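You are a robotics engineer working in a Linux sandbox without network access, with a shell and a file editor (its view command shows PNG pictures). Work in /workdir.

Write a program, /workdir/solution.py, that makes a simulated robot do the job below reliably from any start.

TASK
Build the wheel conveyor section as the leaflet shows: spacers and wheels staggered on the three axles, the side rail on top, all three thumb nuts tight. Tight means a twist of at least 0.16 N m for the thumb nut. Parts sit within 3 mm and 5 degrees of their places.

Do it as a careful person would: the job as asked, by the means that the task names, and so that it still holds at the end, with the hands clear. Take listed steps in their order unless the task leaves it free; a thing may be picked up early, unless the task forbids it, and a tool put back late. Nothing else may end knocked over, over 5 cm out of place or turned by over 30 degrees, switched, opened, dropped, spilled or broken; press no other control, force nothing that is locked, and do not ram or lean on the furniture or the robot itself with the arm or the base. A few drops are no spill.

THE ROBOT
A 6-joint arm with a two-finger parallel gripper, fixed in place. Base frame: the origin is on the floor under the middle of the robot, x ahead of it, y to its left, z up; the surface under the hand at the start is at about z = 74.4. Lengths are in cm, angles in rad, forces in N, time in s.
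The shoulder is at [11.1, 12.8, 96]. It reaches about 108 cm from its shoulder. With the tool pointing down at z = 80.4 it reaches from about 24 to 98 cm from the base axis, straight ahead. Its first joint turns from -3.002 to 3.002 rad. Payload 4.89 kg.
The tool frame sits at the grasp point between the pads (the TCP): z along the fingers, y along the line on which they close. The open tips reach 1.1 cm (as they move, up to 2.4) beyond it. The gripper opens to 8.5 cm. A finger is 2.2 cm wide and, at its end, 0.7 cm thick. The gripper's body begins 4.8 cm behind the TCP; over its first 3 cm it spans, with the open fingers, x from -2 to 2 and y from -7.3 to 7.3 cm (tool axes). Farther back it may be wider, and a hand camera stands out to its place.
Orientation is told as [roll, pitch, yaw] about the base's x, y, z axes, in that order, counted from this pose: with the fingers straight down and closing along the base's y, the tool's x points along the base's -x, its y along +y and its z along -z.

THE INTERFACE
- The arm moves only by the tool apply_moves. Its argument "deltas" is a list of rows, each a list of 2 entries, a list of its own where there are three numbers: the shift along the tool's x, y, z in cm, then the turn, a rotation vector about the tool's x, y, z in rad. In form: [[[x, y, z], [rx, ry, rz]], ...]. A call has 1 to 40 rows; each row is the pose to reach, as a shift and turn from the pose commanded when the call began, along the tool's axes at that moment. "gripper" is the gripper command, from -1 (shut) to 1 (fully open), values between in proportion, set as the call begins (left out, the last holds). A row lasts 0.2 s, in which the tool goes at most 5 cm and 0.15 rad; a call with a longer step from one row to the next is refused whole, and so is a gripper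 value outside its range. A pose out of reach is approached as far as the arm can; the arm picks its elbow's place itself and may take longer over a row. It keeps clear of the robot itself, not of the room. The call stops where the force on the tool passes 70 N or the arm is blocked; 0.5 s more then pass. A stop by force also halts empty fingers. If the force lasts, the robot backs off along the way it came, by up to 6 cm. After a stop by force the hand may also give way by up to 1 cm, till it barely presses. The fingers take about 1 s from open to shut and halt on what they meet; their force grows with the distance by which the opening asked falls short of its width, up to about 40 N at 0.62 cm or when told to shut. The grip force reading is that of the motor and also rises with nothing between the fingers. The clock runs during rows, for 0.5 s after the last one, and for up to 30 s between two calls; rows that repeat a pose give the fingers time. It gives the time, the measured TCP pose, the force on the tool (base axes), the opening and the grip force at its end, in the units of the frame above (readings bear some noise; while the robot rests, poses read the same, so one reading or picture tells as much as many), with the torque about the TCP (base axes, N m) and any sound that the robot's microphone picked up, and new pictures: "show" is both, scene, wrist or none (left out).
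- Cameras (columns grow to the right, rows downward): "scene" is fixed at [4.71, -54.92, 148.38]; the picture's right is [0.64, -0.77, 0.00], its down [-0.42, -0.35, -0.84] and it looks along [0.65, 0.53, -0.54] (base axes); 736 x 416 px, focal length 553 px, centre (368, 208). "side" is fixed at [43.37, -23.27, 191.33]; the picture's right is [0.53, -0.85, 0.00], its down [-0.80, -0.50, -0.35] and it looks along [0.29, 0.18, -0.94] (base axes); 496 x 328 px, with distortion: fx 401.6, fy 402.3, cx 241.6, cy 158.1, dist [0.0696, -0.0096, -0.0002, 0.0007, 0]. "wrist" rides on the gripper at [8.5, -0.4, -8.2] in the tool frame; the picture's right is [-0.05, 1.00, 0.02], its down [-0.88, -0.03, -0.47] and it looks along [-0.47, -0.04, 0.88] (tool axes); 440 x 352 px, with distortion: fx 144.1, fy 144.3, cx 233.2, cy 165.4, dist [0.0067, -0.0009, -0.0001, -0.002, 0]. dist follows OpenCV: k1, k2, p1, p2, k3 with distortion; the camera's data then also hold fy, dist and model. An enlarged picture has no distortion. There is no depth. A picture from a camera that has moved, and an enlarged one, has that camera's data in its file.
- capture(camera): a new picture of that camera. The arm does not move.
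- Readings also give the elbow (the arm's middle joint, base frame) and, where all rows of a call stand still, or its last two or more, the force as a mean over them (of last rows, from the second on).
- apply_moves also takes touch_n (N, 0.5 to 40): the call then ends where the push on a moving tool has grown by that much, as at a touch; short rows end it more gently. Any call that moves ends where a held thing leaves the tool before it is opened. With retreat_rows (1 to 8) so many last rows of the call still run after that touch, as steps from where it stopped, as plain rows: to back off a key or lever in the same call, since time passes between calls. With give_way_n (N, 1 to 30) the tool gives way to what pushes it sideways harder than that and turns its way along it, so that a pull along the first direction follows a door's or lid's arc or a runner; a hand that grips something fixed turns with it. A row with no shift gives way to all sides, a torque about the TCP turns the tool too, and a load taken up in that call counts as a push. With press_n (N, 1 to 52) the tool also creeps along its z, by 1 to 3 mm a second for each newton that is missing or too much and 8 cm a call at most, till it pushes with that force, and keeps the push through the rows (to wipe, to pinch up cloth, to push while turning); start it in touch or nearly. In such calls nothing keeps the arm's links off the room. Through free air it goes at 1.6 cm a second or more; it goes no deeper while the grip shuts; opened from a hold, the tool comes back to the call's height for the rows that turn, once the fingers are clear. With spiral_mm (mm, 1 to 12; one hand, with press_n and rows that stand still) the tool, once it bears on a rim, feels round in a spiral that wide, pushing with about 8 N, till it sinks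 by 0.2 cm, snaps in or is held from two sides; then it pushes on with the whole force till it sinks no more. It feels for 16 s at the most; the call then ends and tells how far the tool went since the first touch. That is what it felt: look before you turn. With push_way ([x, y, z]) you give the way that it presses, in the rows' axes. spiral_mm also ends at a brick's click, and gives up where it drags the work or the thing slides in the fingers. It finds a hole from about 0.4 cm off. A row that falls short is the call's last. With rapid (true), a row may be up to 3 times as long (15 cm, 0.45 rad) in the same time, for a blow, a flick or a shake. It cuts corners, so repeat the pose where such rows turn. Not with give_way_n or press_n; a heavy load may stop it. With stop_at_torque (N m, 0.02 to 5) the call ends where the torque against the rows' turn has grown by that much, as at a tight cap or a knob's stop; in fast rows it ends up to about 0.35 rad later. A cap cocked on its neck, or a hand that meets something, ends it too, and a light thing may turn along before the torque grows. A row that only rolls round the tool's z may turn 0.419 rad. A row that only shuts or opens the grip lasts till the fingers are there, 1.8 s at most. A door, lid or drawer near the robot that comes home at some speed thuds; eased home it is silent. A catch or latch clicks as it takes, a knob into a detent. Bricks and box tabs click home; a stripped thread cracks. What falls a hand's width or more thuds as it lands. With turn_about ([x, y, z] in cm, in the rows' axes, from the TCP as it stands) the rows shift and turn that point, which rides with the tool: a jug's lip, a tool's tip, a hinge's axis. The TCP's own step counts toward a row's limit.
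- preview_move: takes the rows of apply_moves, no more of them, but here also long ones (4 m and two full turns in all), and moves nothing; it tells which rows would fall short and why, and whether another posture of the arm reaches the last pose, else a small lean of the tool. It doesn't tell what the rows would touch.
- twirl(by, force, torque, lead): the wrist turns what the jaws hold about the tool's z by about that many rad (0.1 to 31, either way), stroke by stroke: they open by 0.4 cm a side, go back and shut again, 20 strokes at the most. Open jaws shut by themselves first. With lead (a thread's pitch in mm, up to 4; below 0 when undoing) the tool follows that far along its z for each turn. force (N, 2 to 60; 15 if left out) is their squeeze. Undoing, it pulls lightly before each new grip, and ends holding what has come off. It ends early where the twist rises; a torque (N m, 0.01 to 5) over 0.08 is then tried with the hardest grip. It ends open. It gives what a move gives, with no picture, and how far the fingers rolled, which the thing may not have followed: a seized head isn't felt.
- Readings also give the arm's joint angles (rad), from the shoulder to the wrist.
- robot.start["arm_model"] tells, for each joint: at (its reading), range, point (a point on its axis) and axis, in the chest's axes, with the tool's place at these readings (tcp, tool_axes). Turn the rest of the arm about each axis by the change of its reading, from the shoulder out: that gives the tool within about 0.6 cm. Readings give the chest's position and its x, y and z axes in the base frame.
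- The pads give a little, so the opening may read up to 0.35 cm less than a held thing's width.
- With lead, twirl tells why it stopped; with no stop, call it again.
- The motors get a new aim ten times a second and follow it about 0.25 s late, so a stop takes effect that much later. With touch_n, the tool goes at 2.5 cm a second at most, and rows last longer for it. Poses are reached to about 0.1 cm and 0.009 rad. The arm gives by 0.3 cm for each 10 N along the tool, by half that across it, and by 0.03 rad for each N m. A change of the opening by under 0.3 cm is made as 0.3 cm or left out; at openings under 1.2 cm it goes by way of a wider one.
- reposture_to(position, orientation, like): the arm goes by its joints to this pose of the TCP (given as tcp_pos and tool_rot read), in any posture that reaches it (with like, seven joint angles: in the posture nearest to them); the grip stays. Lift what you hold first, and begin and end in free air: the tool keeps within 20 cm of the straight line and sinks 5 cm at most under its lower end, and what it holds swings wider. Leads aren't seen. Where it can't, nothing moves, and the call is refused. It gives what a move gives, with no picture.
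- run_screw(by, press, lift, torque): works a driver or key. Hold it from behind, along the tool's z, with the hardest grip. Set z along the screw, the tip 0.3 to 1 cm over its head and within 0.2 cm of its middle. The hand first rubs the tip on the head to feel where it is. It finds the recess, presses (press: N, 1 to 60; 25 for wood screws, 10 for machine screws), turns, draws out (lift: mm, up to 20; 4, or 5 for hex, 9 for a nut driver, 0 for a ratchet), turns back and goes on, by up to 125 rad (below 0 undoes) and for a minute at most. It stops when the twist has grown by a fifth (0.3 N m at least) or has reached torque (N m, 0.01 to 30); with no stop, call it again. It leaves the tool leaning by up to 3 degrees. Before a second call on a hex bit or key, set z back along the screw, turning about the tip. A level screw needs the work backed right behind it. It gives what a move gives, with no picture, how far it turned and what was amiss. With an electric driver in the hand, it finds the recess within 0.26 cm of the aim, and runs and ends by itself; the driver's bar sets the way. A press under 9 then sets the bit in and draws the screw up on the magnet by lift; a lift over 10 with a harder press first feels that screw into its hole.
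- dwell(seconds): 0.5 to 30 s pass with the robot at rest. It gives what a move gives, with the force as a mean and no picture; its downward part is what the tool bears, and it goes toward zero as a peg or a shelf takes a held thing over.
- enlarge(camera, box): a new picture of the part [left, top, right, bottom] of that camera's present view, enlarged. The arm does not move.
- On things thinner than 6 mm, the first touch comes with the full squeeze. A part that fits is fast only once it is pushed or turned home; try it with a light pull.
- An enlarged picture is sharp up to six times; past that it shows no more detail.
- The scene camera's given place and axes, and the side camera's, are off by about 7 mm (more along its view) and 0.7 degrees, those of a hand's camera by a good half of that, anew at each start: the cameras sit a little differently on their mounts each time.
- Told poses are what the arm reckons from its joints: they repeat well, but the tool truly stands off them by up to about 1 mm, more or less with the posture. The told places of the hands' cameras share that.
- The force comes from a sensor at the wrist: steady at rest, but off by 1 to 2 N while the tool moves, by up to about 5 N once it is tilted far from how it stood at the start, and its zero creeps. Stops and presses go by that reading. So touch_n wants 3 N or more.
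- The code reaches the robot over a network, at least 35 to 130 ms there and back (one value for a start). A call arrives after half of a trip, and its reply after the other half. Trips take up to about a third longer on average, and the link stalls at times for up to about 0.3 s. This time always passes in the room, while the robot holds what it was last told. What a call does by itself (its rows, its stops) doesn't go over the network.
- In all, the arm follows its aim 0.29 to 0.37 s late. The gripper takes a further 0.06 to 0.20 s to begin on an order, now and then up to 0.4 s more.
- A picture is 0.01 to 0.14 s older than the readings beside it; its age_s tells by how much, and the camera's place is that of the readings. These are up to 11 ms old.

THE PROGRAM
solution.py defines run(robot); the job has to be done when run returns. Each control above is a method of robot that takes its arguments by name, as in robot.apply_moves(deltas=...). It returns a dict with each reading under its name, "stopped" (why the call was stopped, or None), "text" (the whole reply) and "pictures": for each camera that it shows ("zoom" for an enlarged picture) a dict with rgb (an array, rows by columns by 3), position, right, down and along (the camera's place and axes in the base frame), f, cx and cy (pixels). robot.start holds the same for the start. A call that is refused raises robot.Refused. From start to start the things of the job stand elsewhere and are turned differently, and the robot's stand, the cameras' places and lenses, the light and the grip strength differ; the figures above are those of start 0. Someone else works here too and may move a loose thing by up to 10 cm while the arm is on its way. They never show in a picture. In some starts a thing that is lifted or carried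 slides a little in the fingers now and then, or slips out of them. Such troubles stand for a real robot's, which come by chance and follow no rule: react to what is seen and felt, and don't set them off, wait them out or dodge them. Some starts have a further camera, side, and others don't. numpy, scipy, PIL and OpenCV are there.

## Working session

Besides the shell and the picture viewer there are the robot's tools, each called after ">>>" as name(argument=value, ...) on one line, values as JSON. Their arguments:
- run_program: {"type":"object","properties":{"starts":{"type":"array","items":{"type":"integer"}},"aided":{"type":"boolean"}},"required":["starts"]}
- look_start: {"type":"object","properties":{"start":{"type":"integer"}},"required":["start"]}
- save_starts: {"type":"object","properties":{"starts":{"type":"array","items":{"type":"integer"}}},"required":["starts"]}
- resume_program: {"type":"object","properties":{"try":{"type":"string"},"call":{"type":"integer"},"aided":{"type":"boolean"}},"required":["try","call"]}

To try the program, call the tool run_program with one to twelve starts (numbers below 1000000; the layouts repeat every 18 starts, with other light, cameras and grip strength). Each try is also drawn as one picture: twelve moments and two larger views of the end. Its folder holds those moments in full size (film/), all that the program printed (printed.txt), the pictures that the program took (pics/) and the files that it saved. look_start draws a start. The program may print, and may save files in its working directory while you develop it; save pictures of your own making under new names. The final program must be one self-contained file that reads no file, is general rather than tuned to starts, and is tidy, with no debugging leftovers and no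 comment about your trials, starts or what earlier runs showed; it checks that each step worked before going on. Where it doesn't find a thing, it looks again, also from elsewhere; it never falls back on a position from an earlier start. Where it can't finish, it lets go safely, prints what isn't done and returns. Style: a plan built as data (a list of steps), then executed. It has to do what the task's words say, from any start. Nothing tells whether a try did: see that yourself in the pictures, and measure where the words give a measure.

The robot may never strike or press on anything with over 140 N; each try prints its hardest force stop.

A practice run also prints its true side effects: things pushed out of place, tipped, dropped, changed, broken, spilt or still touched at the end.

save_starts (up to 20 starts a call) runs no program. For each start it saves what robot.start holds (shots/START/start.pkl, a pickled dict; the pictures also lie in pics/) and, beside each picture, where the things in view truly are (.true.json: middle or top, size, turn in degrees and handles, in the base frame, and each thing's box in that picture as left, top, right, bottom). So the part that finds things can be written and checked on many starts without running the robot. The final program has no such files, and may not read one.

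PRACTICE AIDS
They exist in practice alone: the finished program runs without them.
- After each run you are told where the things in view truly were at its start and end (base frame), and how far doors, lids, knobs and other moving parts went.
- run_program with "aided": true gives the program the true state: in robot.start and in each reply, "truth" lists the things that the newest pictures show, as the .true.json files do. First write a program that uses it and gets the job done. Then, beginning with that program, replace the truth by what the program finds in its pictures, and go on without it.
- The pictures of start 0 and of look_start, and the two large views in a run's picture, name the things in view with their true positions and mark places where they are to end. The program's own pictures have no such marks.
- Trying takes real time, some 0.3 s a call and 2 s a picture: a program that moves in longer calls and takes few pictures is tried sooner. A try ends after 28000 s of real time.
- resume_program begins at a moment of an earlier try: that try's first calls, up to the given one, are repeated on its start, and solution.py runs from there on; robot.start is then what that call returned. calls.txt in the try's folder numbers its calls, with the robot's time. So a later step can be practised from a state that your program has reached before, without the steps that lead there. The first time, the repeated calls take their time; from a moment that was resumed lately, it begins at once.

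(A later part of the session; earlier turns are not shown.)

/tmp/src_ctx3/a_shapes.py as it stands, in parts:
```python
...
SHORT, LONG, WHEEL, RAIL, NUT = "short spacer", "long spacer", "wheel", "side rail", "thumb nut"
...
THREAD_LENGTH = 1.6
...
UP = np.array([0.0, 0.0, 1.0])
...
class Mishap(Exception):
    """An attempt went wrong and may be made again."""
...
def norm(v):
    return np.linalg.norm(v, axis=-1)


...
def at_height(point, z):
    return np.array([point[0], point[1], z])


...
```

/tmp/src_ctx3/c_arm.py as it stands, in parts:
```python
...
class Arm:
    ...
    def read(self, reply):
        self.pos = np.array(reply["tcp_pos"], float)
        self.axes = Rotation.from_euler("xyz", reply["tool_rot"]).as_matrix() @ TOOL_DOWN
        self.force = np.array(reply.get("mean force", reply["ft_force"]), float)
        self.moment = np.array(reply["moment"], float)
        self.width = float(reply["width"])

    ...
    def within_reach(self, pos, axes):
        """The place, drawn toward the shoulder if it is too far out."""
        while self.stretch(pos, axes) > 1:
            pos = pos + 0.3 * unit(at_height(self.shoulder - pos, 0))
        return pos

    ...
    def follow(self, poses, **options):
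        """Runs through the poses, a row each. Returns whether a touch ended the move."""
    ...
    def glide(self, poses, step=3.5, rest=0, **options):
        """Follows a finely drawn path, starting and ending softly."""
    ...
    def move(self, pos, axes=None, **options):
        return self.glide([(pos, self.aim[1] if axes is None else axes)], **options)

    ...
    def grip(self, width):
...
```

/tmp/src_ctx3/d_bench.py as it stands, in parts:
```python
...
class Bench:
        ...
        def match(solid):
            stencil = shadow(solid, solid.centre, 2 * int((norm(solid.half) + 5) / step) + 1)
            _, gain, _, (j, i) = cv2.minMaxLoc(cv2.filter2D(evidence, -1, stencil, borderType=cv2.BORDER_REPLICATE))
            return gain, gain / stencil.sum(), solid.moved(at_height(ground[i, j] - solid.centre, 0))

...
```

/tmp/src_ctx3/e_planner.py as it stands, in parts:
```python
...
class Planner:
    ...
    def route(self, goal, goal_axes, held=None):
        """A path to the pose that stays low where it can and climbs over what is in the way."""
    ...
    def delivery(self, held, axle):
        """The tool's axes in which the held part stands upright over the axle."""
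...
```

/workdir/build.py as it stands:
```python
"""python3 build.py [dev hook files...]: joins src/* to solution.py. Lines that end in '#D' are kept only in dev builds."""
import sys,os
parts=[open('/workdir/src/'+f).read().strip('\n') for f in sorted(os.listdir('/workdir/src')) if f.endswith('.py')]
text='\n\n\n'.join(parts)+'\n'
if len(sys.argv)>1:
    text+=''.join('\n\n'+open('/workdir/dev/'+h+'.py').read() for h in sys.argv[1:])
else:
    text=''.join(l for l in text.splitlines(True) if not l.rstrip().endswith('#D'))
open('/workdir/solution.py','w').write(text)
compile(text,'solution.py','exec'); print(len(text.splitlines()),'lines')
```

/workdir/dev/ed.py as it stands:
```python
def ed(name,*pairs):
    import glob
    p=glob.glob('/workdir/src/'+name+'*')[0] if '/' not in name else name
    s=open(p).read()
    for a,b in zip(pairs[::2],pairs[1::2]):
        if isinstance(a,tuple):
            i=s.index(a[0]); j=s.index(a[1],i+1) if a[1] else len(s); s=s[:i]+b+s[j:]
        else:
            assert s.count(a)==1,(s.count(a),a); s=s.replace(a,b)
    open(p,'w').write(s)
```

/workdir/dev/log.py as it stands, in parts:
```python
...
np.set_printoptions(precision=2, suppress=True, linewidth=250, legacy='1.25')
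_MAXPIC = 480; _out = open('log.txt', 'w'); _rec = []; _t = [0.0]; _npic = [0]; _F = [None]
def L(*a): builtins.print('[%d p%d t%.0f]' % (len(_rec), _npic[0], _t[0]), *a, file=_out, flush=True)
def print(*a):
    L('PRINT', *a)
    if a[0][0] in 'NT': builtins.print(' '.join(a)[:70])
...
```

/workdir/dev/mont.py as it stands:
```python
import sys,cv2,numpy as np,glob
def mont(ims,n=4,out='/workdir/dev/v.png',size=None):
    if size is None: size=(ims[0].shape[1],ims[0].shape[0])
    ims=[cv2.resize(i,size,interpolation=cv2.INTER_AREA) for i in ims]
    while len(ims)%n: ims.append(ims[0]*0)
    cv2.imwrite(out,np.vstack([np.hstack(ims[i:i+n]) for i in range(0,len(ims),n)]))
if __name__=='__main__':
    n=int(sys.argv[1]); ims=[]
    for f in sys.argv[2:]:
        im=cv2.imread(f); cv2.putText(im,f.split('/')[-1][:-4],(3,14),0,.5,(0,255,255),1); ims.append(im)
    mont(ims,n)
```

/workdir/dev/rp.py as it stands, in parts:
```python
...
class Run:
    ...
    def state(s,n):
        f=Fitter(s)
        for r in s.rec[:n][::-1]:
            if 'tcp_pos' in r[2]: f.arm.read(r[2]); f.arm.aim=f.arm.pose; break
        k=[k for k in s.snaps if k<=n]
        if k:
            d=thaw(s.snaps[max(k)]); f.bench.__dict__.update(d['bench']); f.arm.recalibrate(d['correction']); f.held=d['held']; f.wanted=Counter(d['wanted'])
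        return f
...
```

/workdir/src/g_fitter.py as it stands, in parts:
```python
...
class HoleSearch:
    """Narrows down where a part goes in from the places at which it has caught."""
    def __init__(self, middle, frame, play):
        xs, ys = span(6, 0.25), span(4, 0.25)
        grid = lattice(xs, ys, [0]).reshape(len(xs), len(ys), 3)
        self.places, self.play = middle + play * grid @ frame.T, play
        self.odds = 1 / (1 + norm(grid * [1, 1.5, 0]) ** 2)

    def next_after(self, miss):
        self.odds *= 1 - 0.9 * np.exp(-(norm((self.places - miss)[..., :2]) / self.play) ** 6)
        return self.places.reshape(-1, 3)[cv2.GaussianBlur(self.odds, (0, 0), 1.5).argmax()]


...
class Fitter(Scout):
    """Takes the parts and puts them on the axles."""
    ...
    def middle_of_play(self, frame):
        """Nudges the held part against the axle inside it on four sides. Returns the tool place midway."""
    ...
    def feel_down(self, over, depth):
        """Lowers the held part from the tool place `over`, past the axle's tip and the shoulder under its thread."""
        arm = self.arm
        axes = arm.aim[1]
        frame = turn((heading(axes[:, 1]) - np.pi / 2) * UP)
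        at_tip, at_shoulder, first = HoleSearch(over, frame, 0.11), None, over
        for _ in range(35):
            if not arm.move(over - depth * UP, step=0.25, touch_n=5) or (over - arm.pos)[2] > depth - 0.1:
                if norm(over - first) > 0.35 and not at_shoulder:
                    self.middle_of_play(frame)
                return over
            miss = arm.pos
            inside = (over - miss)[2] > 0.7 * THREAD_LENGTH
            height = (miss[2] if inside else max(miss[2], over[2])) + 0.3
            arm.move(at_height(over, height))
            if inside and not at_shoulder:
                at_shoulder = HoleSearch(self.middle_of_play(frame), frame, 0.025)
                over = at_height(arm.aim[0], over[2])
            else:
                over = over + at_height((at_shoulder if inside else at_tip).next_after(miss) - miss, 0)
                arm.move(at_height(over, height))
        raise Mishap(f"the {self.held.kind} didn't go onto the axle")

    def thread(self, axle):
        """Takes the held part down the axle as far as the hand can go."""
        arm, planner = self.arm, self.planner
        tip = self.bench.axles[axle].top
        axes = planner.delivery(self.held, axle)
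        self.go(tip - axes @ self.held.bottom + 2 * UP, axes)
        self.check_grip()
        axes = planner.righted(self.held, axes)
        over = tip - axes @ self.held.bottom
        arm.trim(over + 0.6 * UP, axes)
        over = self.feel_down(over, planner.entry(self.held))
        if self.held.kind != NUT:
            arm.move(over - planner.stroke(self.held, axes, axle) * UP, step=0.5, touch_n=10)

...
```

View /workdir/dev/v.png

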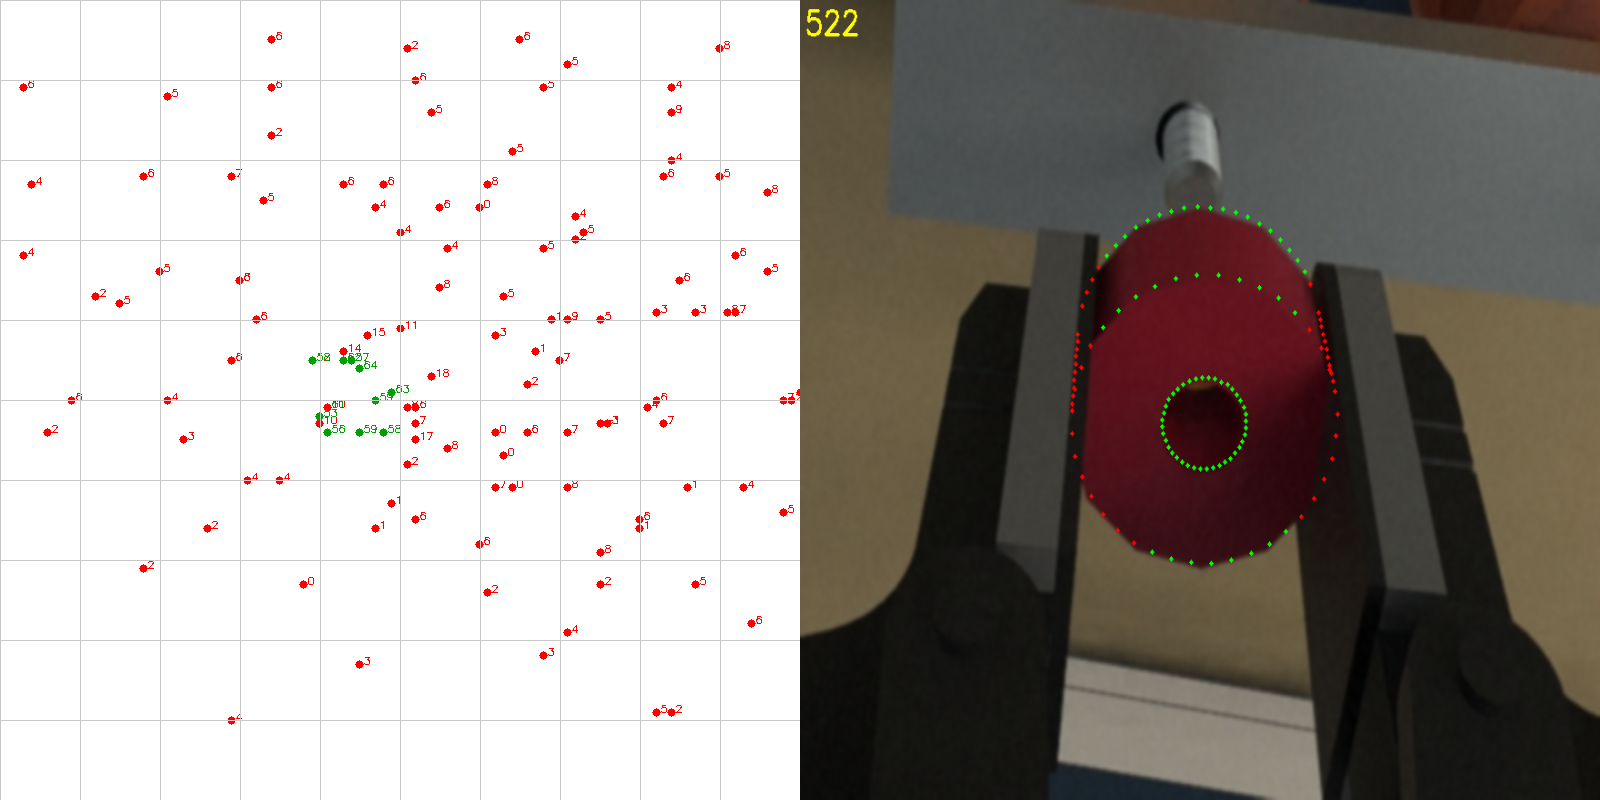

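```bash
cd /workdir/dev && cat > t6.py <<'E'
import re,glob,numpy as np
from rp import Run,turn,heading,UP
D={}
for d in sorted(glob.glob('/workdir/runs/016_*')):
    r=Run(d.split('/')[-1])
    L=open(d+'/log.txt').read().split('\n')
    for i,l in enumerate(L):
        m=re.match(r'\[(\d+) .*grip q (\S+) (\S+) \[(.*)\] \[(.*)\]',l)
        if m: a,b=np.array(m[4].split(),float),np.array(m[5].split(),float); kind=L[i+1].split('<')[1][:5]
        m=re.match(r'\[(\d+) .*feel_down \((\d+), array\(\[(.*?)\]\), array\(\[(.*?)\]\)',l)
        if m:
            e=np.array(m[4].split(','),float)*[1,1,0]@r.state(int(m[1])).arm.axes
            if abs(e[0])<.3: D.setdefault(kind,[]).append([(b-a)[0],e[0],a[1],e[1]])
for k,v in D.items():
    v=np.array(v); print(k,len(v),'x: slope',np.polyfit(v[:,0],v[:,1],1).round(2),'corr',np.corrcoef(v[:,0],v[:,1])[0,1].round(2),'sd',v.std(0).round(3),'y slope',np.polyfit(v[:,2],v[:,3],1).round(2))
E
python3 t6.py
```

```text
short 33 x: slope [ 0.02 -0.01] corr 0.12 sd [0.19 0.04 0.03 0.03] y slope [ 0.27 -0.01]
long  65 x: slope [-0.14 -0.01] corr -0.3 sd [0.09 0.04 0.04 0.04] y slope [ 0.21 -0.  ]
wheel 66 x: slope [ 0.24 -0.01] corr 0.14 sd [0.03 0.04 0.03 0.03] y slope [ 0.11 -0.  ]
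side  11 x: slope [-0.33 -0.01] corr -0.16 sd [0.02 0.04 0.02 0.04] y slope [ 0.64 -0.01]
thumb 33 x: slope [ 0.49 -0.01] corr 0.5 sd [0.05 0.05 0.04 0.03] y slope [0.09 0.  ]
```

```bash
cd /workdir && python3 - <<'E'
import sys; sys.path.insert(0,'dev')
from ed import ed
ed('g_',
'self.odds = 1 / (1 + norm(grid * [1, 1.5, 0]) ** 2)','self.odds = 1 / (3 + norm(grid * [1, 1.5, 0]) ** 3)',
'1 - 0.9 * np.exp','1 - 0.97 * np.exp',
('        at_tip, at_shoulder, first','    def thread'),
'''        at_tip, at_shoulder, first = HoleSearch(over, frame, 0.07 if self.held.kind == NUT else 0.1), None, over
        for _ in range(35):
            if not arm.move(over - depth * UP, step=0.25, touch_n=5) or (over - arm.pos)[2] > depth - 0.1:
                if norm(over - first) > 0.35 and not at_shoulder:
                    self.middle_of_play(frame)
                return over
            miss = arm.pos
            inside = (over - miss)[2] > 0.7 * THREAD_LENGTH
            lifted = at_height(over, 0.3 + (miss[2] if inside else max(miss[2], over[2])))
            if inside and not at_shoulder:
                arm.move(lifted)
                at_shoulder = HoleSearch(self.middle_of_play(frame), frame, 0.025)
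                over = at_height(arm.aim[0], over[2])
            else:
                over = over + at_height((at_shoulder if inside else at_tip).next_after(miss) - miss, 0)
                arm.follow([(lifted, axes)] * 2 + [(at_height(over, lifted[2]), axes)])
        raise Mishap(f"the {self.held.kind} didn't go onto the axle")

''')
ed('dev/log.py','_MAXPIC = 480','_MAXPIC = 600')
E
cat > dev/x_drop.py <<'E'
# ---- dev hook: drops parts on their way
_rng = [None]; _drops = [None]; _carry = [0]
_thread = Fitter.thread
def _thread2(s, axle):
    if _rng[0] is None:
        _rng[0] = np.random.default_rng(int(abs(s.bench.origin[0]) * 1000))
        _drops[0] = set(_rng[0].choice(15, 3, replace=False)) | set(15 + _rng[0].choice(4, 2, replace=False))
    k = len(s.bench.mounted) + len(s.bench.nuts)
    if k in _drops[0]:
        _drops[0].discard(k)
        axes = s.planner.delivery(s.held, axle)
        path = s.planner.route(s.arm.within_reach(s.bench.axles[axle].top - axes @ s.held.bottom + 2 * UP, axes), axes, s.held)
        back = _rng[0].uniform(2, 14)
        path = [p for p in path if norm((p[0] - path[-1][0])[:2]) > back] or path[:1]
        s.arm.glide(path)
        L('DROP', s.held.kind, (s.arm.pos - s.bench.origin) @ s.bench.axes)
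        s.arm.grip(s.arm.width + 1.0); s.arm.grip(0.0)
        raise Mishap('injected drop')
    return _thread(s, axle)
Fitter.thread = _thread2
E
python3 build.py log x_drop; rm -rf runs/015_* runs/017_* runs/018_*
```

```text
1720 lines
```

>>> run_program(starts=[36,37,38,39,40,41,42,43,44,46,47,48])

```text
start 36: the program ran to its end; ended at 1394 s after 1036 calls; force stops 0; side effects: none; picture: runs/019_start36/film.png
truly, at the start (base frame, cm): short spacer middle [47.8, -8.2, 75.1], turned -64.0 degrees; skate wheel middle [72.4, -14.2, 75.2], turned 131.0 degrees; long spacer middle [80.2, -14.1, 76.3], turned 65.0 degrees; skate wheel middle [66.6, -5.1, 75.2], turned -138.0 degrees; long spacer middle [86.8, -16.0, 76.3], turned 146.0 degrees; long spacer middle [73.2, -22.9, 76.3], turned 98.0 degrees; skate wheel middle [76.9, 34.8, 75.2], turned -94.0 degrees; long spacer middle [85.4, 11.9, 76.3], turned -8.0 degrees; skate wheel middle [86.6, -34.4, 75.2], turned -83.0 degrees; short spacer middle [84.6, -27.0, 75.1], turned -67.0 degrees; short spacer middle [69.3, 32.7, 75.1], turned -163.0 degrees; skate wheel middle [73.1, 26.0, 75.2], turned -108.0 degrees; long spacer middle [72.2, -27.1, 76.3], turned 175.0 degrees; skate wheel middle [86.7, -1.2, 75.2], turned 71.0 degrees; long spacer middle [57.0, -11.1, 76.3], turned 59.0 degrees; side rail middle [91.0, 32.2, 75.0], turned 74.0 degrees
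truly, at the end (base frame, cm): skate wheel middle [79.0, -1.4, 84.8], turned 100.0 degrees; long spacer middle [79.0, -1.5, 82.1], turned 105.0 degrees; skate wheel middle [80.0, 13.5, 79.5], turned -141.0 degrees; long spacer middle [79.5, 6.0, 84.5], turned 150.0 degrees; long spacer middle [80.0, 13.4, 82.1], turned 19.0 degrees; skate wheel middle [79.5, 6.0, 87.1], turned -94.0 degrees; long spacer middle [79.5, 5.9, 79.2], turned -69.0 degrees; skate wheel middle [100.8, -19.7, 76.7], turned -31.0 degrees; short spacer middle [94.3, 33.2, 75.1], turned 159.0 degrees; short spacer middle [78.9, -1.5, 78.0], turned -157.0 degrees; skate wheel middle [79.4, 6.0, 81.8], turned -109.0 degrees; long spacer middle [72.2, -27.1, 76.3], turned 175.0 degrees; skate wheel middle [78.9, -1.4, 79.5], turned -124.0 degrees; long spacer middle [57.0, -11.1, 76.3], turned 59.0 degrees; side rail middle [91.0, 32.2, 75.0], turned 74.0 degrees; thumb nut middle [76.7, 51.6, 75.3], turned 67.0 degrees
EXCEPTION RuntimeError('too many pictures')

start 37: the program ran to its end; ended at 1588 s after 659 calls; force stops 0; side effects: none; picture: runs/019_start37/film.png
truly, at the start (base frame, cm): short spacer middle [72.3, -38.9, 74.1], turned -64.0 degrees; skate wheel middle [55.9, 3.3, 74.2], turned -108.0 degrees; long spacer middle [66.9, -28.8, 75.4], turned -147.0 degrees; skate wheel middle [55.7, 12.8, 74.2], turned 168.0 degrees; long spacer middle [74.7, 8.0, 75.4], turned 168.0 degrees; long spacer middle [41.4, -4.8, 75.4], turned 22.0 degrees; skate wheel middle [60.7, -41.0, 74.2], turned -128.0 degrees; long spacer middle [66.7, -23.1, 75.4], turned 85.0 degrees; skate wheel middle [77.5, -3.5, 74.2], turned 172.0 degrees; short spacer middle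 [63.6, -36.5, 74.1], turned 47.0 degrees; short spacer middle [79.1, -41.0, 74.1], turned 31.0 degrees; skate wheel middle [53.9, 40.1, 74.2], turned 67.0 degrees; long spacer middle [50.8, -43.2, 75.4], turned -100.0 degrees; skate wheel middle [79.2, 26.3, 74.2], turned -121.0 degrees; long spacer middle [51.7, -9.0, 75.4], turned -110.0 degrees; side rail middle [82.2, 42.1, 74.0], turned 46.0 degrees
truly, at the end (base frame, cm): short spacer middle [66.5, 13.2, 77.3], turned 131.0 degrees; skate wheel middle [66.5, 13.1, 78.8], turned -109.0 degrees; long spacer middle [66.5, 13.1, 81.7], turned -153.0 degrees; skate wheel middle [67.4, 5.1, 81.4], turned 172.0 degrees; long spacer middle [67.5, 5.1, 78.5], turned 1.0 degrees; long spacer middle [68.5, -2.8, 87.4], turned 23.0 degrees; skate wheel middle [66.6, 13.1, 84.5], turned 10.0 degrees; long spacer middle [67.5, 5.2, 84.2], turned -8.0 degrees; skate wheel middle [68.4, -2.8, 78.8], turned 158.0 degrees; short spacer middle [68.5, -2.8, 77.3], turned 117.0 degrees; short spacer middle [67.5, 5.2, 88.6], turned -9.0 degrees; skate wheel middle [67.5, 5.2, 87.1], turned 64.0 degrees; long spacer middle [66.5, 13.2, 87.4], turned -102.0 degrees; skate wheel middle [68.5, -2.8, 84.5], turned -122.0 degrees; long spacer middle [68.4, -2.8, 81.7], turned -104.0 degrees; side rail middle [67.5, 5.2, 90.0], turned 96.0 degrees
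The conveyor section is built and its thumb nuts are tight.

start 38: the program ran to its end; ended at 1905 s after 797 calls; force stops 0; side effects: none; picture: runs/019_start38/film.png
truly, at the start (base frame, cm): short spacer middle [3.2, 69.9, 75.0], turned -90.0 degrees; skate wheel middle [50.0, 64.1, 75.1], turned -129.0 degrees; long spacer middle [64.4, 51.0, 76.2], turned -149.0 degrees; skate wheel middle [79.3, 25.8, 75.1], turned 146.0 degrees; long spacer middle [35.9, 44.0, 76.2], turned 172.0 degrees; long spacer middle [66.9, 24.7, 76.2], turned -92.0 degrees; skate wheel middle [70.9, 48.8, 75.1], turned 87.0 degrees; long spacer middle [59.1, 59.0, 76.2], turned -36.0 degrees; skate wheel middle [0.7, 78.7, 75.1], turned 39.0 degrees; short spacer middle [64.4, 54.6, 75.0], turned 155.0 degrees; short spacer middle [53.1, 69.1, 75.0], turned -26.0 degrees; skate wheel middle [22.6, 68.0, 75.1], turned 46.0 degrees; long spacer middle [53.2, 35.5, 76.2], turned 151.0 degrees; skate wheel middle [41.5, 82.3, 75.1], turned -129.0 degrees; long spacer middle [58.8, 51.7, 76.2], turned -170.0 degrees; side rail middle [23.3, 82.5, 74.9], turned 162.0 degrees
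truly, at the end (base frame, cm): short spacer middle [47.6, 52.1, 88.8], turned -96.0 degrees; skate wheel middle [53.5, 47.2, 79.5], turned -144.0 degrees; long spacer middle [47.5, 52.1, 84.6], turned -159.0 degrees; skate wheel middle [47.6, 52.1, 87.3], turned -55.0 degrees; long spacer middle [53.6, 47.3, 87.6], turned 150.0 degrees; long spacer middle [41.6, 56.9, 87.6], turned -105.0 degrees; skate wheel middle [41.6, 56.9, 79.5], turned 155.0 degrees; long spacer middle [41.7, 56.9, 82.2], turned 120.0 degrees; skate wheel middle [41.7, 56.9, 84.9], turned 30.0 degrees; short spacer middle [53.5, 47.3, 78.0], turned 133.0 degrees; short spacer middle [41.6, 56.9, 78.0], turned 10.0 degrees; skate wheel middle [47.5, 52.1, 81.9], turned 40.0 degrees; long spacer middle [53.5, 47.2, 82.2], turned 171.0 degrees; skate wheel middle [53.5, 47.2, 84.9], turned -129.0 degrees; long spacer middle [47.6, 52.0, 79.2], turned 160.0 degrees; side rail middle [47.6, 52.1, 90.1], turned -39.0 degrees
The conveyor section is built and its thumb nuts are tight.

start 39: the program ran to its end; ended at 1339 s after 687 calls; force stops 0; side effects: none; picture: runs/019_start39/film.png
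truly, at the start (base frame, cm): short spacer middle [64.6, -50.0, 74.4], turned -137.0 degrees; skate wheel middle [94.6, -39.7, 74.5], turned 112.0 degrees; long spacer middle [43.4, -19.3, 75.6], turned -5.0 degrees; skate wheel middle [62.3, 35.1, 74.5], turned 164.0 degrees; long spacer middle [69.1, -40.7, 75.6], turned 76.0 degrees; long spacer middle [60.8, -50.5, 75.6], turned 176.0 degrees; skate wheel middle [60.7, -68.3, 74.5], turned 65.0 degrees; long spacer middle [79.0, -51.5, 75.6], turned 124.0 degrees; skate wheel middle [61.0, -2.0, 74.5], turned 40.0 degrees; short spacer middle [52.4, -9.6, 74.4], turned -117.0 degrees; short spacer middle [63.3, -22.6, 74.4], turned -25.0 degrees; skate wheel middle [52.1, -36.4, 74.5], turned 38.0 degrees; long spacer middle [48.4, -33.7, 75.6], turned 28.0 degrees; skate wheel middle [58.1, 20.4, 74.5], turned -167.0 degrees; long spacer middle [74.7, -45.4, 75.6], turned 125.0 degrees; side rail middle [67.5, 4.7, 74.3], turned 176.0 degrees
truly, at the end (base frame, cm): short spacer middle [70.9, -16.6, 87.4], turned 136.0 degrees; skate wheel middle [71.7, -9.5, 78.7], turned 102.0 degrees; long spacer middle [70.1, -23.9, 86.3], turned -4.0 degrees; skate wheel middle [71.7, -9.5, 83.7], turned 162.0 degrees; long spacer middle [70.9, -16.7, 78.4], turned 64.0 degrees; long spacer middle [71.6, -9.6, 86.3], turned -147.0 degrees; skate wheel middle [70.9, -16.7, 86.0], turned 67.0 degrees; long spacer middle [71.7, -9.5, 81.2], turned 122.0 degrees; skate wheel middle [70.2, -23.8, 78.7], turned 85.0 degrees; short spacer middle [71.7, -9.6, 77.2], turned -123.0 degrees; short spacer middle [70.1, -23.9, 77.2], turned -41.0 degrees; skate wheel middle [70.9, -16.7, 80.9], turned 69.0 degrees; long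 spacer middle [70.9, -16.7, 83.5], turned 19.0 degrees; skate wheel middle [70.2, -23.9, 83.7], turned -168.0 degrees; long spacer middle [70.1, -23.9, 81.2], turned 120.0 degrees; side rail middle [70.9, -16.7, 88.6], turned -96.0 degrees
Not done: set a thumb nut on the middle axle; tighten the middle thumb

start 40: the program ran to its end; ended at 1628 s after 691 calls; force stops 0; side effects: none; picture: runs/019_start40/film.png
truly, at the start (base frame, cm): short spacer middle [39.0, 6.3, 74.3], turned 48.0 degrees; skate wheel middle [39.3, -17.3, 74.4], turned -173.0 degrees; long spacer middle [48.7, -25.3, 75.5], turned 108.0 degrees; skate wheel middle [48.1, 17.3, 74.4], turned 59.0 degrees; long spacer middle [44.6, 4.4, 75.5], turned -159.0 degrees; long spacer middle [66.4, -19.8, 75.5], turned 25.0 degrees; skate wheel middle [53.5, -20.3, 74.4], turned -42.0 degrees; long spacer middle [69.3, 0.4, 75.5], turned 62.0 degrees; skate wheel middle [58.1, -24.6, 74.4], turned 74.0 degrees; short spacer middle [48.8, 29.7, 74.3], turned 163.0 degrees; short spacer middle [30.1, 10.7, 74.3], turned 37.0 degrees; skate wheel middle [60.7, -47.4, 74.4], turned -92.0 degrees; long spacer middle [49.8, 3.8, 75.5], turned -132.0 degrees; skate wheel middle [70.6, 34.5, 74.4], turned 5.0 degrees; long spacer middle [52.8, -35.7, 75.5], turned 95.0 degrees; side rail middle [62.2, 36.4, 74.2], turned -94.0 degrees
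truly, at the end (base frame, cm): short spacer middle [56.0, 11.4, 77.3], turned -17.0 degrees; skate wheel middle [56.1, -3.5, 84.0], turned -173.0 degrees; long spacer middle [56.1, -3.5, 86.7], turned 111.0 degrees; skate wheel middle [56.1, -3.5, 78.7], turned 59.0 degrees; long spacer middle [56.0, 4.0, 83.7], turned 82.0 degrees; long spacer middle [56.0, 11.4, 81.4], turned 8.0 degrees; skate wheel middle [56.0, 4.0, 81.1], turned 3.0 degrees; long spacer middle [56.1, -3.5, 81.4], turned 40.0 degrees; skate wheel middle [56.0, 11.4, 78.7], turned 76.0 degrees; short spacer middle [56.0, 4.0, 87.8], turned 23.0 degrees; skate wheel middle [56.0, 11.5, 84.0], turned -92.0 degrees; long spacer middle [56.0, 3.9, 78.4], turned -116.0 degrees; skate wheel middle [56.1, 3.9, 86.4], turned 6.0 degrees; long spacer middle [56.0, 11.5, 86.7], turned 95.0 degrees; side rail middle [56.1, 4.0, 89.1], turned -90.0 degrees; thumb nut middle [56.0, 11.4, 90.8], turned 153.0 degrees
The conveyor section is built and its thumb nuts are tight.

start 41: the program ran to its end; ended at 1528 s after 690 calls; force stops 0; side effects: none; picture: runs/019_start41/film.png
truly, at the start (base frame, cm): short spacer middle [62.1, -6.0, 74.4], turned -67.0 degrees; skate wheel middle [45.6, -17.8, 74.5], turned 69.0 degrees; long spacer middle [72.6, -38.5, 75.5], turned -56.0 degrees; skate wheel middle [62.9, -1.1, 74.5], turned -26.0 degrees; long spacer middle [62.8, -52.6, 75.5], turned 172.0 degrees; long spacer middle [62.4, -48.2, 75.5], turned 175.0 degrees; skate wheel middle [59.5, -31.2, 74.5], turned -47.0 degrees; long spacer middle [75.8, -16.0, 75.5], turned -5.0 degrees; skate wheel middle [78.4, -7.6, 74.5], turned 165.0 degrees; short spacer middle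 [70.2, -66.5, 74.4], turned -169.0 degrees; short spacer middle [54.4, 27.2, 74.4], turned 58.0 degrees; skate wheel middle [54.1, -14.3, 74.5], turned -73.0 degrees; long spacer middle [75.3, -31.8, 75.5], turned 153.0 degrees; skate wheel middle [55.6, 17.6, 74.5], turned -36.0 degrees; long spacer middle [76.5, -24.2, 75.5], turned 125.0 degrees; side rail middle [89.0, 11.1, 74.3], turned -66.0 degrees
truly, at the end (base frame, cm): short spacer middle [68.7, -23.8, 77.2], turned 19.0 degrees; skate wheel middle [69.5, -16.5, 86.1], turned 69.0 degrees; long spacer middle [70.4, -9.3, 81.3], turned -165.0 degrees; skate wheel middle [70.4, -9.3, 78.7], turned -76.0 degrees; long spacer middle [70.3, -9.4, 86.4], turned 176.0 degrees; long spacer middle [68.7, -23.8, 86.4], turned 82.0 degrees; skate wheel middle [69.5, -16.6, 81.0], turned -50.0 degrees; long spacer middle [69.5, -16.6, 78.4], turned 27.0 degrees; skate wheel middle [68.7, -23.9, 78.7], turned -177.0 degrees; short spacer middle [69.5, -16.6, 87.6], turned -161.0 degrees; short spacer middle [70.4, -9.4, 77.2], turned 69.0 degrees; skate wheel middle [68.7, -23.8, 83.8], turned -56.0 degrees; long spacer middle [69.5, -16.5, 83.6], turned 162.0 degrees; skate wheel middle [70.3, -9.3, 83.8], turned -36.0 degrees; long spacer middle [68.6, -23.8, 81.3], turned -80.0 degrees; side rail middle [69.5, -16.6, 88.8], turned 83.0 degrees
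The conveyor section is built and its thumb nuts are tight.

start 42: the program ran to its end; ended at 1978 s after 1208 calls; force stops 0; side effects: none; picture: runs/019_start42/film.png
truly, at the start (base frame, cm): short spacer middle [62.8, -35.4, 75.3], turned 176.0 degrees; skate wheel middle [91.7, 7.2, 75.4], turned -67.0 degrees; long spacer middle [68.4, -10.7, 76.5], turned -155.0 degrees; skate wheel middle [90.5, -19.5, 75.4], turned 166.0 degrees; long spacer middle [87.5, -15.3, 76.5], turned 176.0 degrees; long spacer middle [87.8, -5.3, 76.5], turned 86.0 degrees; skate wheel middle [57.6, 12.7, 75.4], turned -135.0 degrees; long spacer middle [67.1, -25.2, 76.5], turned 151.0 degrees; skate wheel middle [65.0, 14.9, 75.4], turned -64.0 degrees; short spacer middle [81.4, -38.5, 75.3], turned 134.0 degrees; short spacer middle [63.0, -8.1, 75.3], turned -175.0 degrees; skate wheel middle [84.1, 11.7, 75.4], turned 87.0 degrees; long spacer middle [57.3, -29.5, 76.5], turned 161.0 degrees; skate wheel middle [87.3, 20.7, 75.4], turned 119.0 degrees; long spacer middle [90.4, -27.6, 76.5], turned -60.0 degrees; side rail middle [76.5, 36.7, 75.2], turned 12.0 degrees
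truly, at the end (base frame, cm): short spacer middle [77.0, 14.7, 78.2], turned 173.0 degrees; skate wheel middle [77.7, 0.3, 84.7], turned -70.0 degrees; long spacer middle [77.7, 0.3, 82.1], turned -152.0 degrees; skate wheel middle [76.9, 14.7, 84.7], turned 168.0 degrees; long spacer middle [77.3, 7.5, 84.4], turned -121.0 degrees; long spacer middle [77.4, 7.5, 79.3], turned 91.0 degrees; skate wheel middle [77.3, 7.5, 87.0], turned -132.0 degrees; long spacer middle [77.0, 14.7, 82.1], turned 163.0 degrees; skate wheel middle [76.9, 14.7, 79.6], turned -65.0 degrees; short spacer middle [77.3, 7.5, 88.4], turned -20.0 degrees; short spacer middle [77.7, 0.3, 78.2], turned -179.0 degrees; skate wheel middle [77.7, 0.3, 79.6], turned 87.0 degrees; long spacer middle [77.0, 14.7, 87.2], turned 160.0 degrees; skate wheel middle [77.3, 7.5, 81.9], turned 116.0 degrees; long spacer middle [77.7, 0.3, 87.2], turned -63.0 degrees; side rail middle [77.3, 7.5, 89.6], turned 93.0 degrees
EXCEPTION RuntimeError('too many pictures')

start 43: the program ran to its end; ended at 1397 s after 1035 calls; force stops 0; side effects: skate wheel is still touched; picture: runs/019_start43/film.png
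truly, at the start (base frame, cm): short spacer middle [44.8, -28.4, 73.7], turned -152.0 degrees; skate wheel middle [42.9, 3.9, 73.8], turned -126.0 degrees; long spacer middle [68.4, -16.4, 74.8], turned -137.0 degrees; skate wheel middle [57.2, -37.1, 73.8], turned 116.0 degrees; long spacer middle [56.4, -47.7, 74.8], turned -134.0 degrees; long spacer middle [70.1, -33.8, 74.8], turned 12.0 degrees; skate wheel middle [56.3, 23.5, 73.8], turned 55.0 degrees; long spacer middle [48.5, -33.5, 74.8], turned -61.0 degrees; skate wheel middle [42.3, 20.3, 73.8], turned 59.0 degrees; short spacer middle [43.7, -48.9, 73.7], turned 31.0 degrees; short spacer middle [65.0, -20.9, 73.7], turned -18.0 degrees; skate wheel middle [66.5, -5.3, 73.8], turned 49.0 degrees; long spacer middle [69.1, -45.5, 74.8], turned 161.0 degrees; skate wheel middle [57.4, 32.8, 73.8], turned 177.0 degrees; long spacer middle [72.9, -19.2, 74.8], turned -166.0 degrees; side rail middle [66.6, 15.7, 73.6], turned -67.0 degrees
truly, at the end (base frame, cm): short spacer middle [58.0, -1.4, 76.5], turned -138.0 degrees; skate wheel middle [58.1, -15.8, 77.9], turned -127.0 degrees; long spacer middle [58.0, -8.6, 77.7], turned -100.0 degrees; skate wheel middle [58.0, -8.6, 80.2], turned 115.0 degrees; long spacer middle [56.4, -47.7, 74.8], turned -134.0 degrees; long spacer middle [58.0, -1.4, 80.5], turned 13.0 degrees; skate wheel middle [58.0, -1.4, 77.9], turned 48.0 degrees; long spacer middle [58.0, -8.6, 82.8], turned -68.0 degrees; skate wheel middle [18.2, 4.3, 74.4], turned 53.0 degrees; short spacer middle [43.7, -48.9, 73.7], turned 31.0 degrees; short spacer middle [58.1, -15.8, 76.5], turned -25.0 degrees; skate wheel middle [58.1, -15.8, 83.1], turned 68.0 degrees; long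 spacer middle [69.1, -45.5, 74.8], turned 161.0 degrees; skate wheel middle [58.1, -8.6, 85.3], turned 167.0 degrees; long spacer middle [58.2, -15.8, 80.5], turned -169.0 degrees; side rail middle [66.6, 15.7, 73.6], turned -67.0 degrees
EXCEPTION RuntimeError('too many pictures')

start 44: the program ran to its end; ended at 1671 s after 712 calls; force stops 0; side effects: none; picture: runs/019_start44/film.png
truly, at the start (base frame, cm): short spacer middle [62.6, 67.7, 74.9], turned 160.0 degrees; skate wheel middle [5.2, 76.2, 75.0], turned -48.0 degrees; long spacer middle [46.9, 69.5, 76.2], turned 158.0 degrees; skate wheel middle [-42.0, 60.3, 75.0], turned 86.0 degrees; long spacer middle [31.4, 64.2, 76.2], turned 16.0 degrees; long spacer middle [23.2, 39.8, 76.2], turned -133.0 degrees; skate wheel middle [-19.9, 51.9, 75.0], turned 120.0 degrees; long spacer middle [47.8, 44.0, 76.2], turned 88.0 degrees; skate wheel middle [60.1, 42.8, 75.0], turned 74.0 degrees; short spacer middle [12.1, 68.5, 74.9], turned 100.0 degrees; short spacer middle [55.5, 57.0, 74.9], turned -143.0 degrees; skate wheel middle [22.7, 73.9, 75.0], turned -160.0 degrees; long spacer middle [33.2, 74.3, 76.2], turned -116.0 degrees; skate wheel middle [40.6, 67.5, 75.0], turned 180.0 degrees; long spacer middle [36.0, 59.2, 76.2], turned -98.0 degrees; side rail middle [-22.3, 69.4, 74.8], turned -6.0 degrees
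truly, at the end (base frame, cm): short spacer middle [12.4, 59.7, 89.8], turned 162.0 degrees; skate wheel middle [12.4, 59.7, 82.4], turned -56.0 degrees; long spacer middle [20.6, 60.3, 88.6], turned 163.0 degrees; skate wheel middle [4.2, 59.1, 85.6], turned -36.0 degrees; long spacer middle [12.4, 59.7, 79.5], turned 41.0 degrees; long spacer middle [4.2, 59.0, 82.7], turned 117.0 degrees; skate wheel middle [20.6, 60.4, 85.6], turned 79.0 degrees; long spacer middle [4.2, 59.1, 88.5], turned 86.0 degrees; skate wheel middle [12.4, 59.6, 88.2], turned 72.0 degrees; short spacer middle [20.6, 60.3, 78.2], turned 110.0 degrees; short spacer middle [4.2, 59.0, 78.2], turned -179.0 degrees; skate wheel middle [20.6, 60.3, 79.8], turned -162.0 degrees; long spacer middle [12.4, 59.7, 85.3], turned -89.0 degrees; skate wheel middle [4.2, 59.0, 79.8], turned -131.0 degrees; long spacer middle [20.6, 60.4, 82.7], turned -137.0 degrees; side rail middle [12.4, 59.7, 91.2], turned 5.0 degrees
The conveyor section is built and its thumb nuts are tight.

start 46: the program ran to its end; ended at 2034 s after 1263 calls; force stops 0; side effects: skate nut on the floor; picture: runs/019_start46/film.png
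truly, at the start (base frame, cm): short spacer middle [29.5, 54.9, 74.8], turned 22.0 degrees; skate wheel middle [42.0, 6.5, 74.9], turned 142.0 degrees; long spacer middle [66.3, 10.4, 76.0], turned 55.0 degrees; skate wheel middle [73.5, 58.9, 74.9], turned 13.0 degrees; long spacer middle [58.1, -13.1, 76.0], turned 53.0 degrees; long spacer middle [65.2, 3.4, 76.0], turned 67.0 degrees; skate wheel middle [57.3, 4.7, 74.9], turned -44.0 degrees; long spacer middle [67.6, 24.2, 76.0], turned -82.0 degrees; skate wheel middle [72.8, 7.7, 74.9], turned -140.0 degrees; short spacer middle [59.5, -1.4, 74.8], turned 88.0 degrees; short spacer middle [45.7, 28.9, 74.8], turned -130.0 degrees; skate wheel middle [64.6, 38.0, 74.9], turned -68.0 degrees; long spacer middle [64.1, -8.0, 76.0], turned 162.0 degrees; skate wheel middle [47.9, 77.8, 74.9], turned 53.0 degrees; long spacer middle [71.1, 33.3, 76.0], turned -131.0 degrees; side rail middle [61.9, 59.9, 74.7], turned -92.0 degrees
truly, at the end (base frame, cm): skate wheel middle [55.4, 34.7, 79.1], turned 139.0 degrees; long spacer middle [55.5, 27.4, 78.8], turned 23.0 degrees; skate wheel middle [55.5, 27.4, 86.6], turned 25.0 degrees; long spacer middle [55.3, 34.7, 86.9], turned 60.0 degrees; long spacer middle [55.3, 34.7, 81.7], turned 77.0 degrees; skate wheel middle [55.6, 27.4, 81.4], turned 1.0 degrees; long spacer middle [55.8, 20.2, 81.7], turned -46.0 degrees; skate wheel middle [55.8, 20.1, 84.3], turned -137.0 degrees; short spacer middle [55.5, 27.4, 88.0], turned -74.0 degrees; skate wheel middle [55.8, 20.2, 79.1], turned -52.0 degrees; long spacer middle [55.8, 20.1, 86.9], turned 160.0 degrees; skate wheel middle [55.3, 34.7, 84.3], turned 43.0 degrees; long spacer middle [55.5, 27.4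, 84.0], turned -125.0 degrees; side rail middle [55.5, 27.4, 89.3], turned 92.0 degrees; thumb nut middle [55.8, 20.2, 90.9], turned 120.0 degrees; thumb nut middle [55.6, 27.4, 90.9], turned 68.0 degrees
EXCEPTION RuntimeError('too many pictures')

start 47: the program ran to its end; ended at 1875 s after 805 calls; force stops 0; side effects: skate wheel on the floor; picture: runs/019_start47/film.png
truly, at the start (base frame, cm): short spacer middle [39.0, -43.8, 73.9], turned -53.0 degrees; skate wheel middle [42.4, -77.6, 74.0], turned 159.0 degrees; long spacer middle [27.9, -74.0, 75.1], turned 153.0 degrees; skate wheel middle [36.7, -39.0, 74.0], turned -128.0 degrees; long spacer middle [16.3, -56.1, 75.1], turned 114.0 degrees; long spacer middle [53.5, -71.1, 75.1], turned -122.0 degrees; skate wheel middle [21.8, -87.7, 74.0], turned -60.0 degrees; long spacer middle [0.0, -65.5, 75.1], turned -115.0 degrees; skate wheel middle [53.6, -64.9, 74.0], turned 22.0 degrees; short spacer middle [41.5, -72.2, 73.9], turned -47.0 degrees; short spacer middle [9.6, -67.5, 73.9], turned -154.0 degrees; skate wheel middle [74.3, -14.9, 74.0], turned -162.0 degrees; long spacer middle [37.9, -54.8, 75.1], turned -5.0 degrees; skate wheel middle [58.8, -36.8, 74.0], turned -76.0 degrees; long spacer middle [10.9, -71.6, 75.1], turned 71.0 degrees; side rail middle [64.6, -51.2, 73.8], turned -118.0 degrees
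truly, at the end (base frame, cm): short spacer middle [50.4, -50.8, 77.0], turned -30.0 degrees; skate wheel middle [50.5, -50.8, 78.6], turned 42.0 degrees; long spacer middle [39.4, -62.5, 81.4], turned 93.0 degrees; skate wheel middle [39.5, -62.5, 84.3], turned -138.0 degrees; long spacer middle [50.4, -50.8, 81.5], turned 109.0 degrees; long spacer middle [44.9, -56.6, 84.0], turned -112.0 degrees; skate wheel middle [44.9, -56.7, 86.8], turned -90.0 degrees; long spacer middle [43.4, -45.6, 74.0], turned 15.0 degrees; skate wheel middle [39.4, -62.5, 78.6], turned 84.0 degrees; short spacer middle [39.5, -62.5, 77.0], turned -8.0 degrees; short spacer middle [44.9, -56.7, 88.4], turned -157.0 degrees; skate wheel middle [14.3, -28.9, 0.0], turned 175.0 degrees; long spacer middle [44.9, -56.7, 78.3], turned -12.0 degrees; skate wheel middle [44.9, -56.7, 81.1], turned -31.0 degrees; long spacer middle [39.5, -62.5, 87.1], turned 68.0 degrees; side rail middle [44.9, -56.7, 89.8], turned 47.0 degrees
The conveyor section is built and its thumb nuts are tight.

start 48: the program ran to its end; ended at 679 s after 459 calls; force stops 0; side effects: skate short was dropped, not set down; picture: runs/019_start48/film.png
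truly, at the start (base frame, cm): short spacer middle [73.5, 40.9, 75.1], turned -78.0 degrees; skate wheel middle [55.6, 48.9, 75.2], turned 112.0 degrees; long spacer middle [48.9, 56.0, 76.2], turned -104.0 degrees; skate wheel middle [41.1, 61.3, 75.2], turned 147.0 degrees; long spacer middle [49.9, 48.0, 76.2], turned 177.0 degrees; long spacer middle [58.2, 12.5, 76.2], turned 9.0 degrees; skate wheel middle [56.6, 7.9, 75.2], turned -41.0 degrees; long spacer middle [67.1, 56.0, 76.2], turned -40.0 degrees; skate wheel middle [31.6, 41.1, 75.2], turned 25.0 degrees; short spacer middle [54.6, 20.1, 75.1], turned 59.0 degrees; short spacer middle [79.1, 15.8, 75.1], turned 85.0 degrees; skate wheel middle [7.3, 60.6, 75.2], turned 51.0 degrees; long spacer middle [68.1, 0.4, 76.2], turned -143.0 degrees; skate wheel middle [66.5, 25.0, 75.2], turned -22.0 degrees; long spacer middle [71.6, 9.5, 76.2], turned 45.0 degrees; side rail middle [25.9, 73.2, 75.0], turned -87.0 degrees
truly, at the end (base frame, cm): short spacer middle [40.2, 47.9, 77.9], turned -84.0 degrees; skate wheel middle [51.5, 39.1, 79.3], turned 67.0 degrees; long spacer middle [51.4, 39.1, 81.8], turned -162.0 degrees; skate wheel middle [40.2, 47.9, 79.3], turned 159.0 degrees; long spacer middle [45.8, 43.5, 79.0], turned 177.0 degrees; long spacer middle [40.3, 47.9, 81.8], turned -32.0 degrees; skate wheel middle [45.8, 43.6, 86.6], turned -42.0 degrees; long spacer middle [45.8, 43.5, 84.1], turned -41.0 degrees; skate wheel middle [45.9, 43.5, 81.5], turned 26.0 degrees; short spacer middle [51.5, 39.1, 77.9], turned 69.0 degrees; short spacer middle [42.9, 37.7, 75.2], turned -130.0 degrees; skate wheel middle [40.2, 47.9, 84.4], turned 51.0 degrees; long spacer middle [68.1, 0.4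, 76.2], turned -143.0 degrees; skate wheel middle [51.5, 39.1, 84.3], turned -29.0 degrees; long spacer middle [51.4, 39.1, 86.9], turned -19.0 degrees; side rail middle [25.9, 73.2, 75.0], turned -87.0 degrees
Not done: put a short spacer on the middle axle (layer 5); put a long
```

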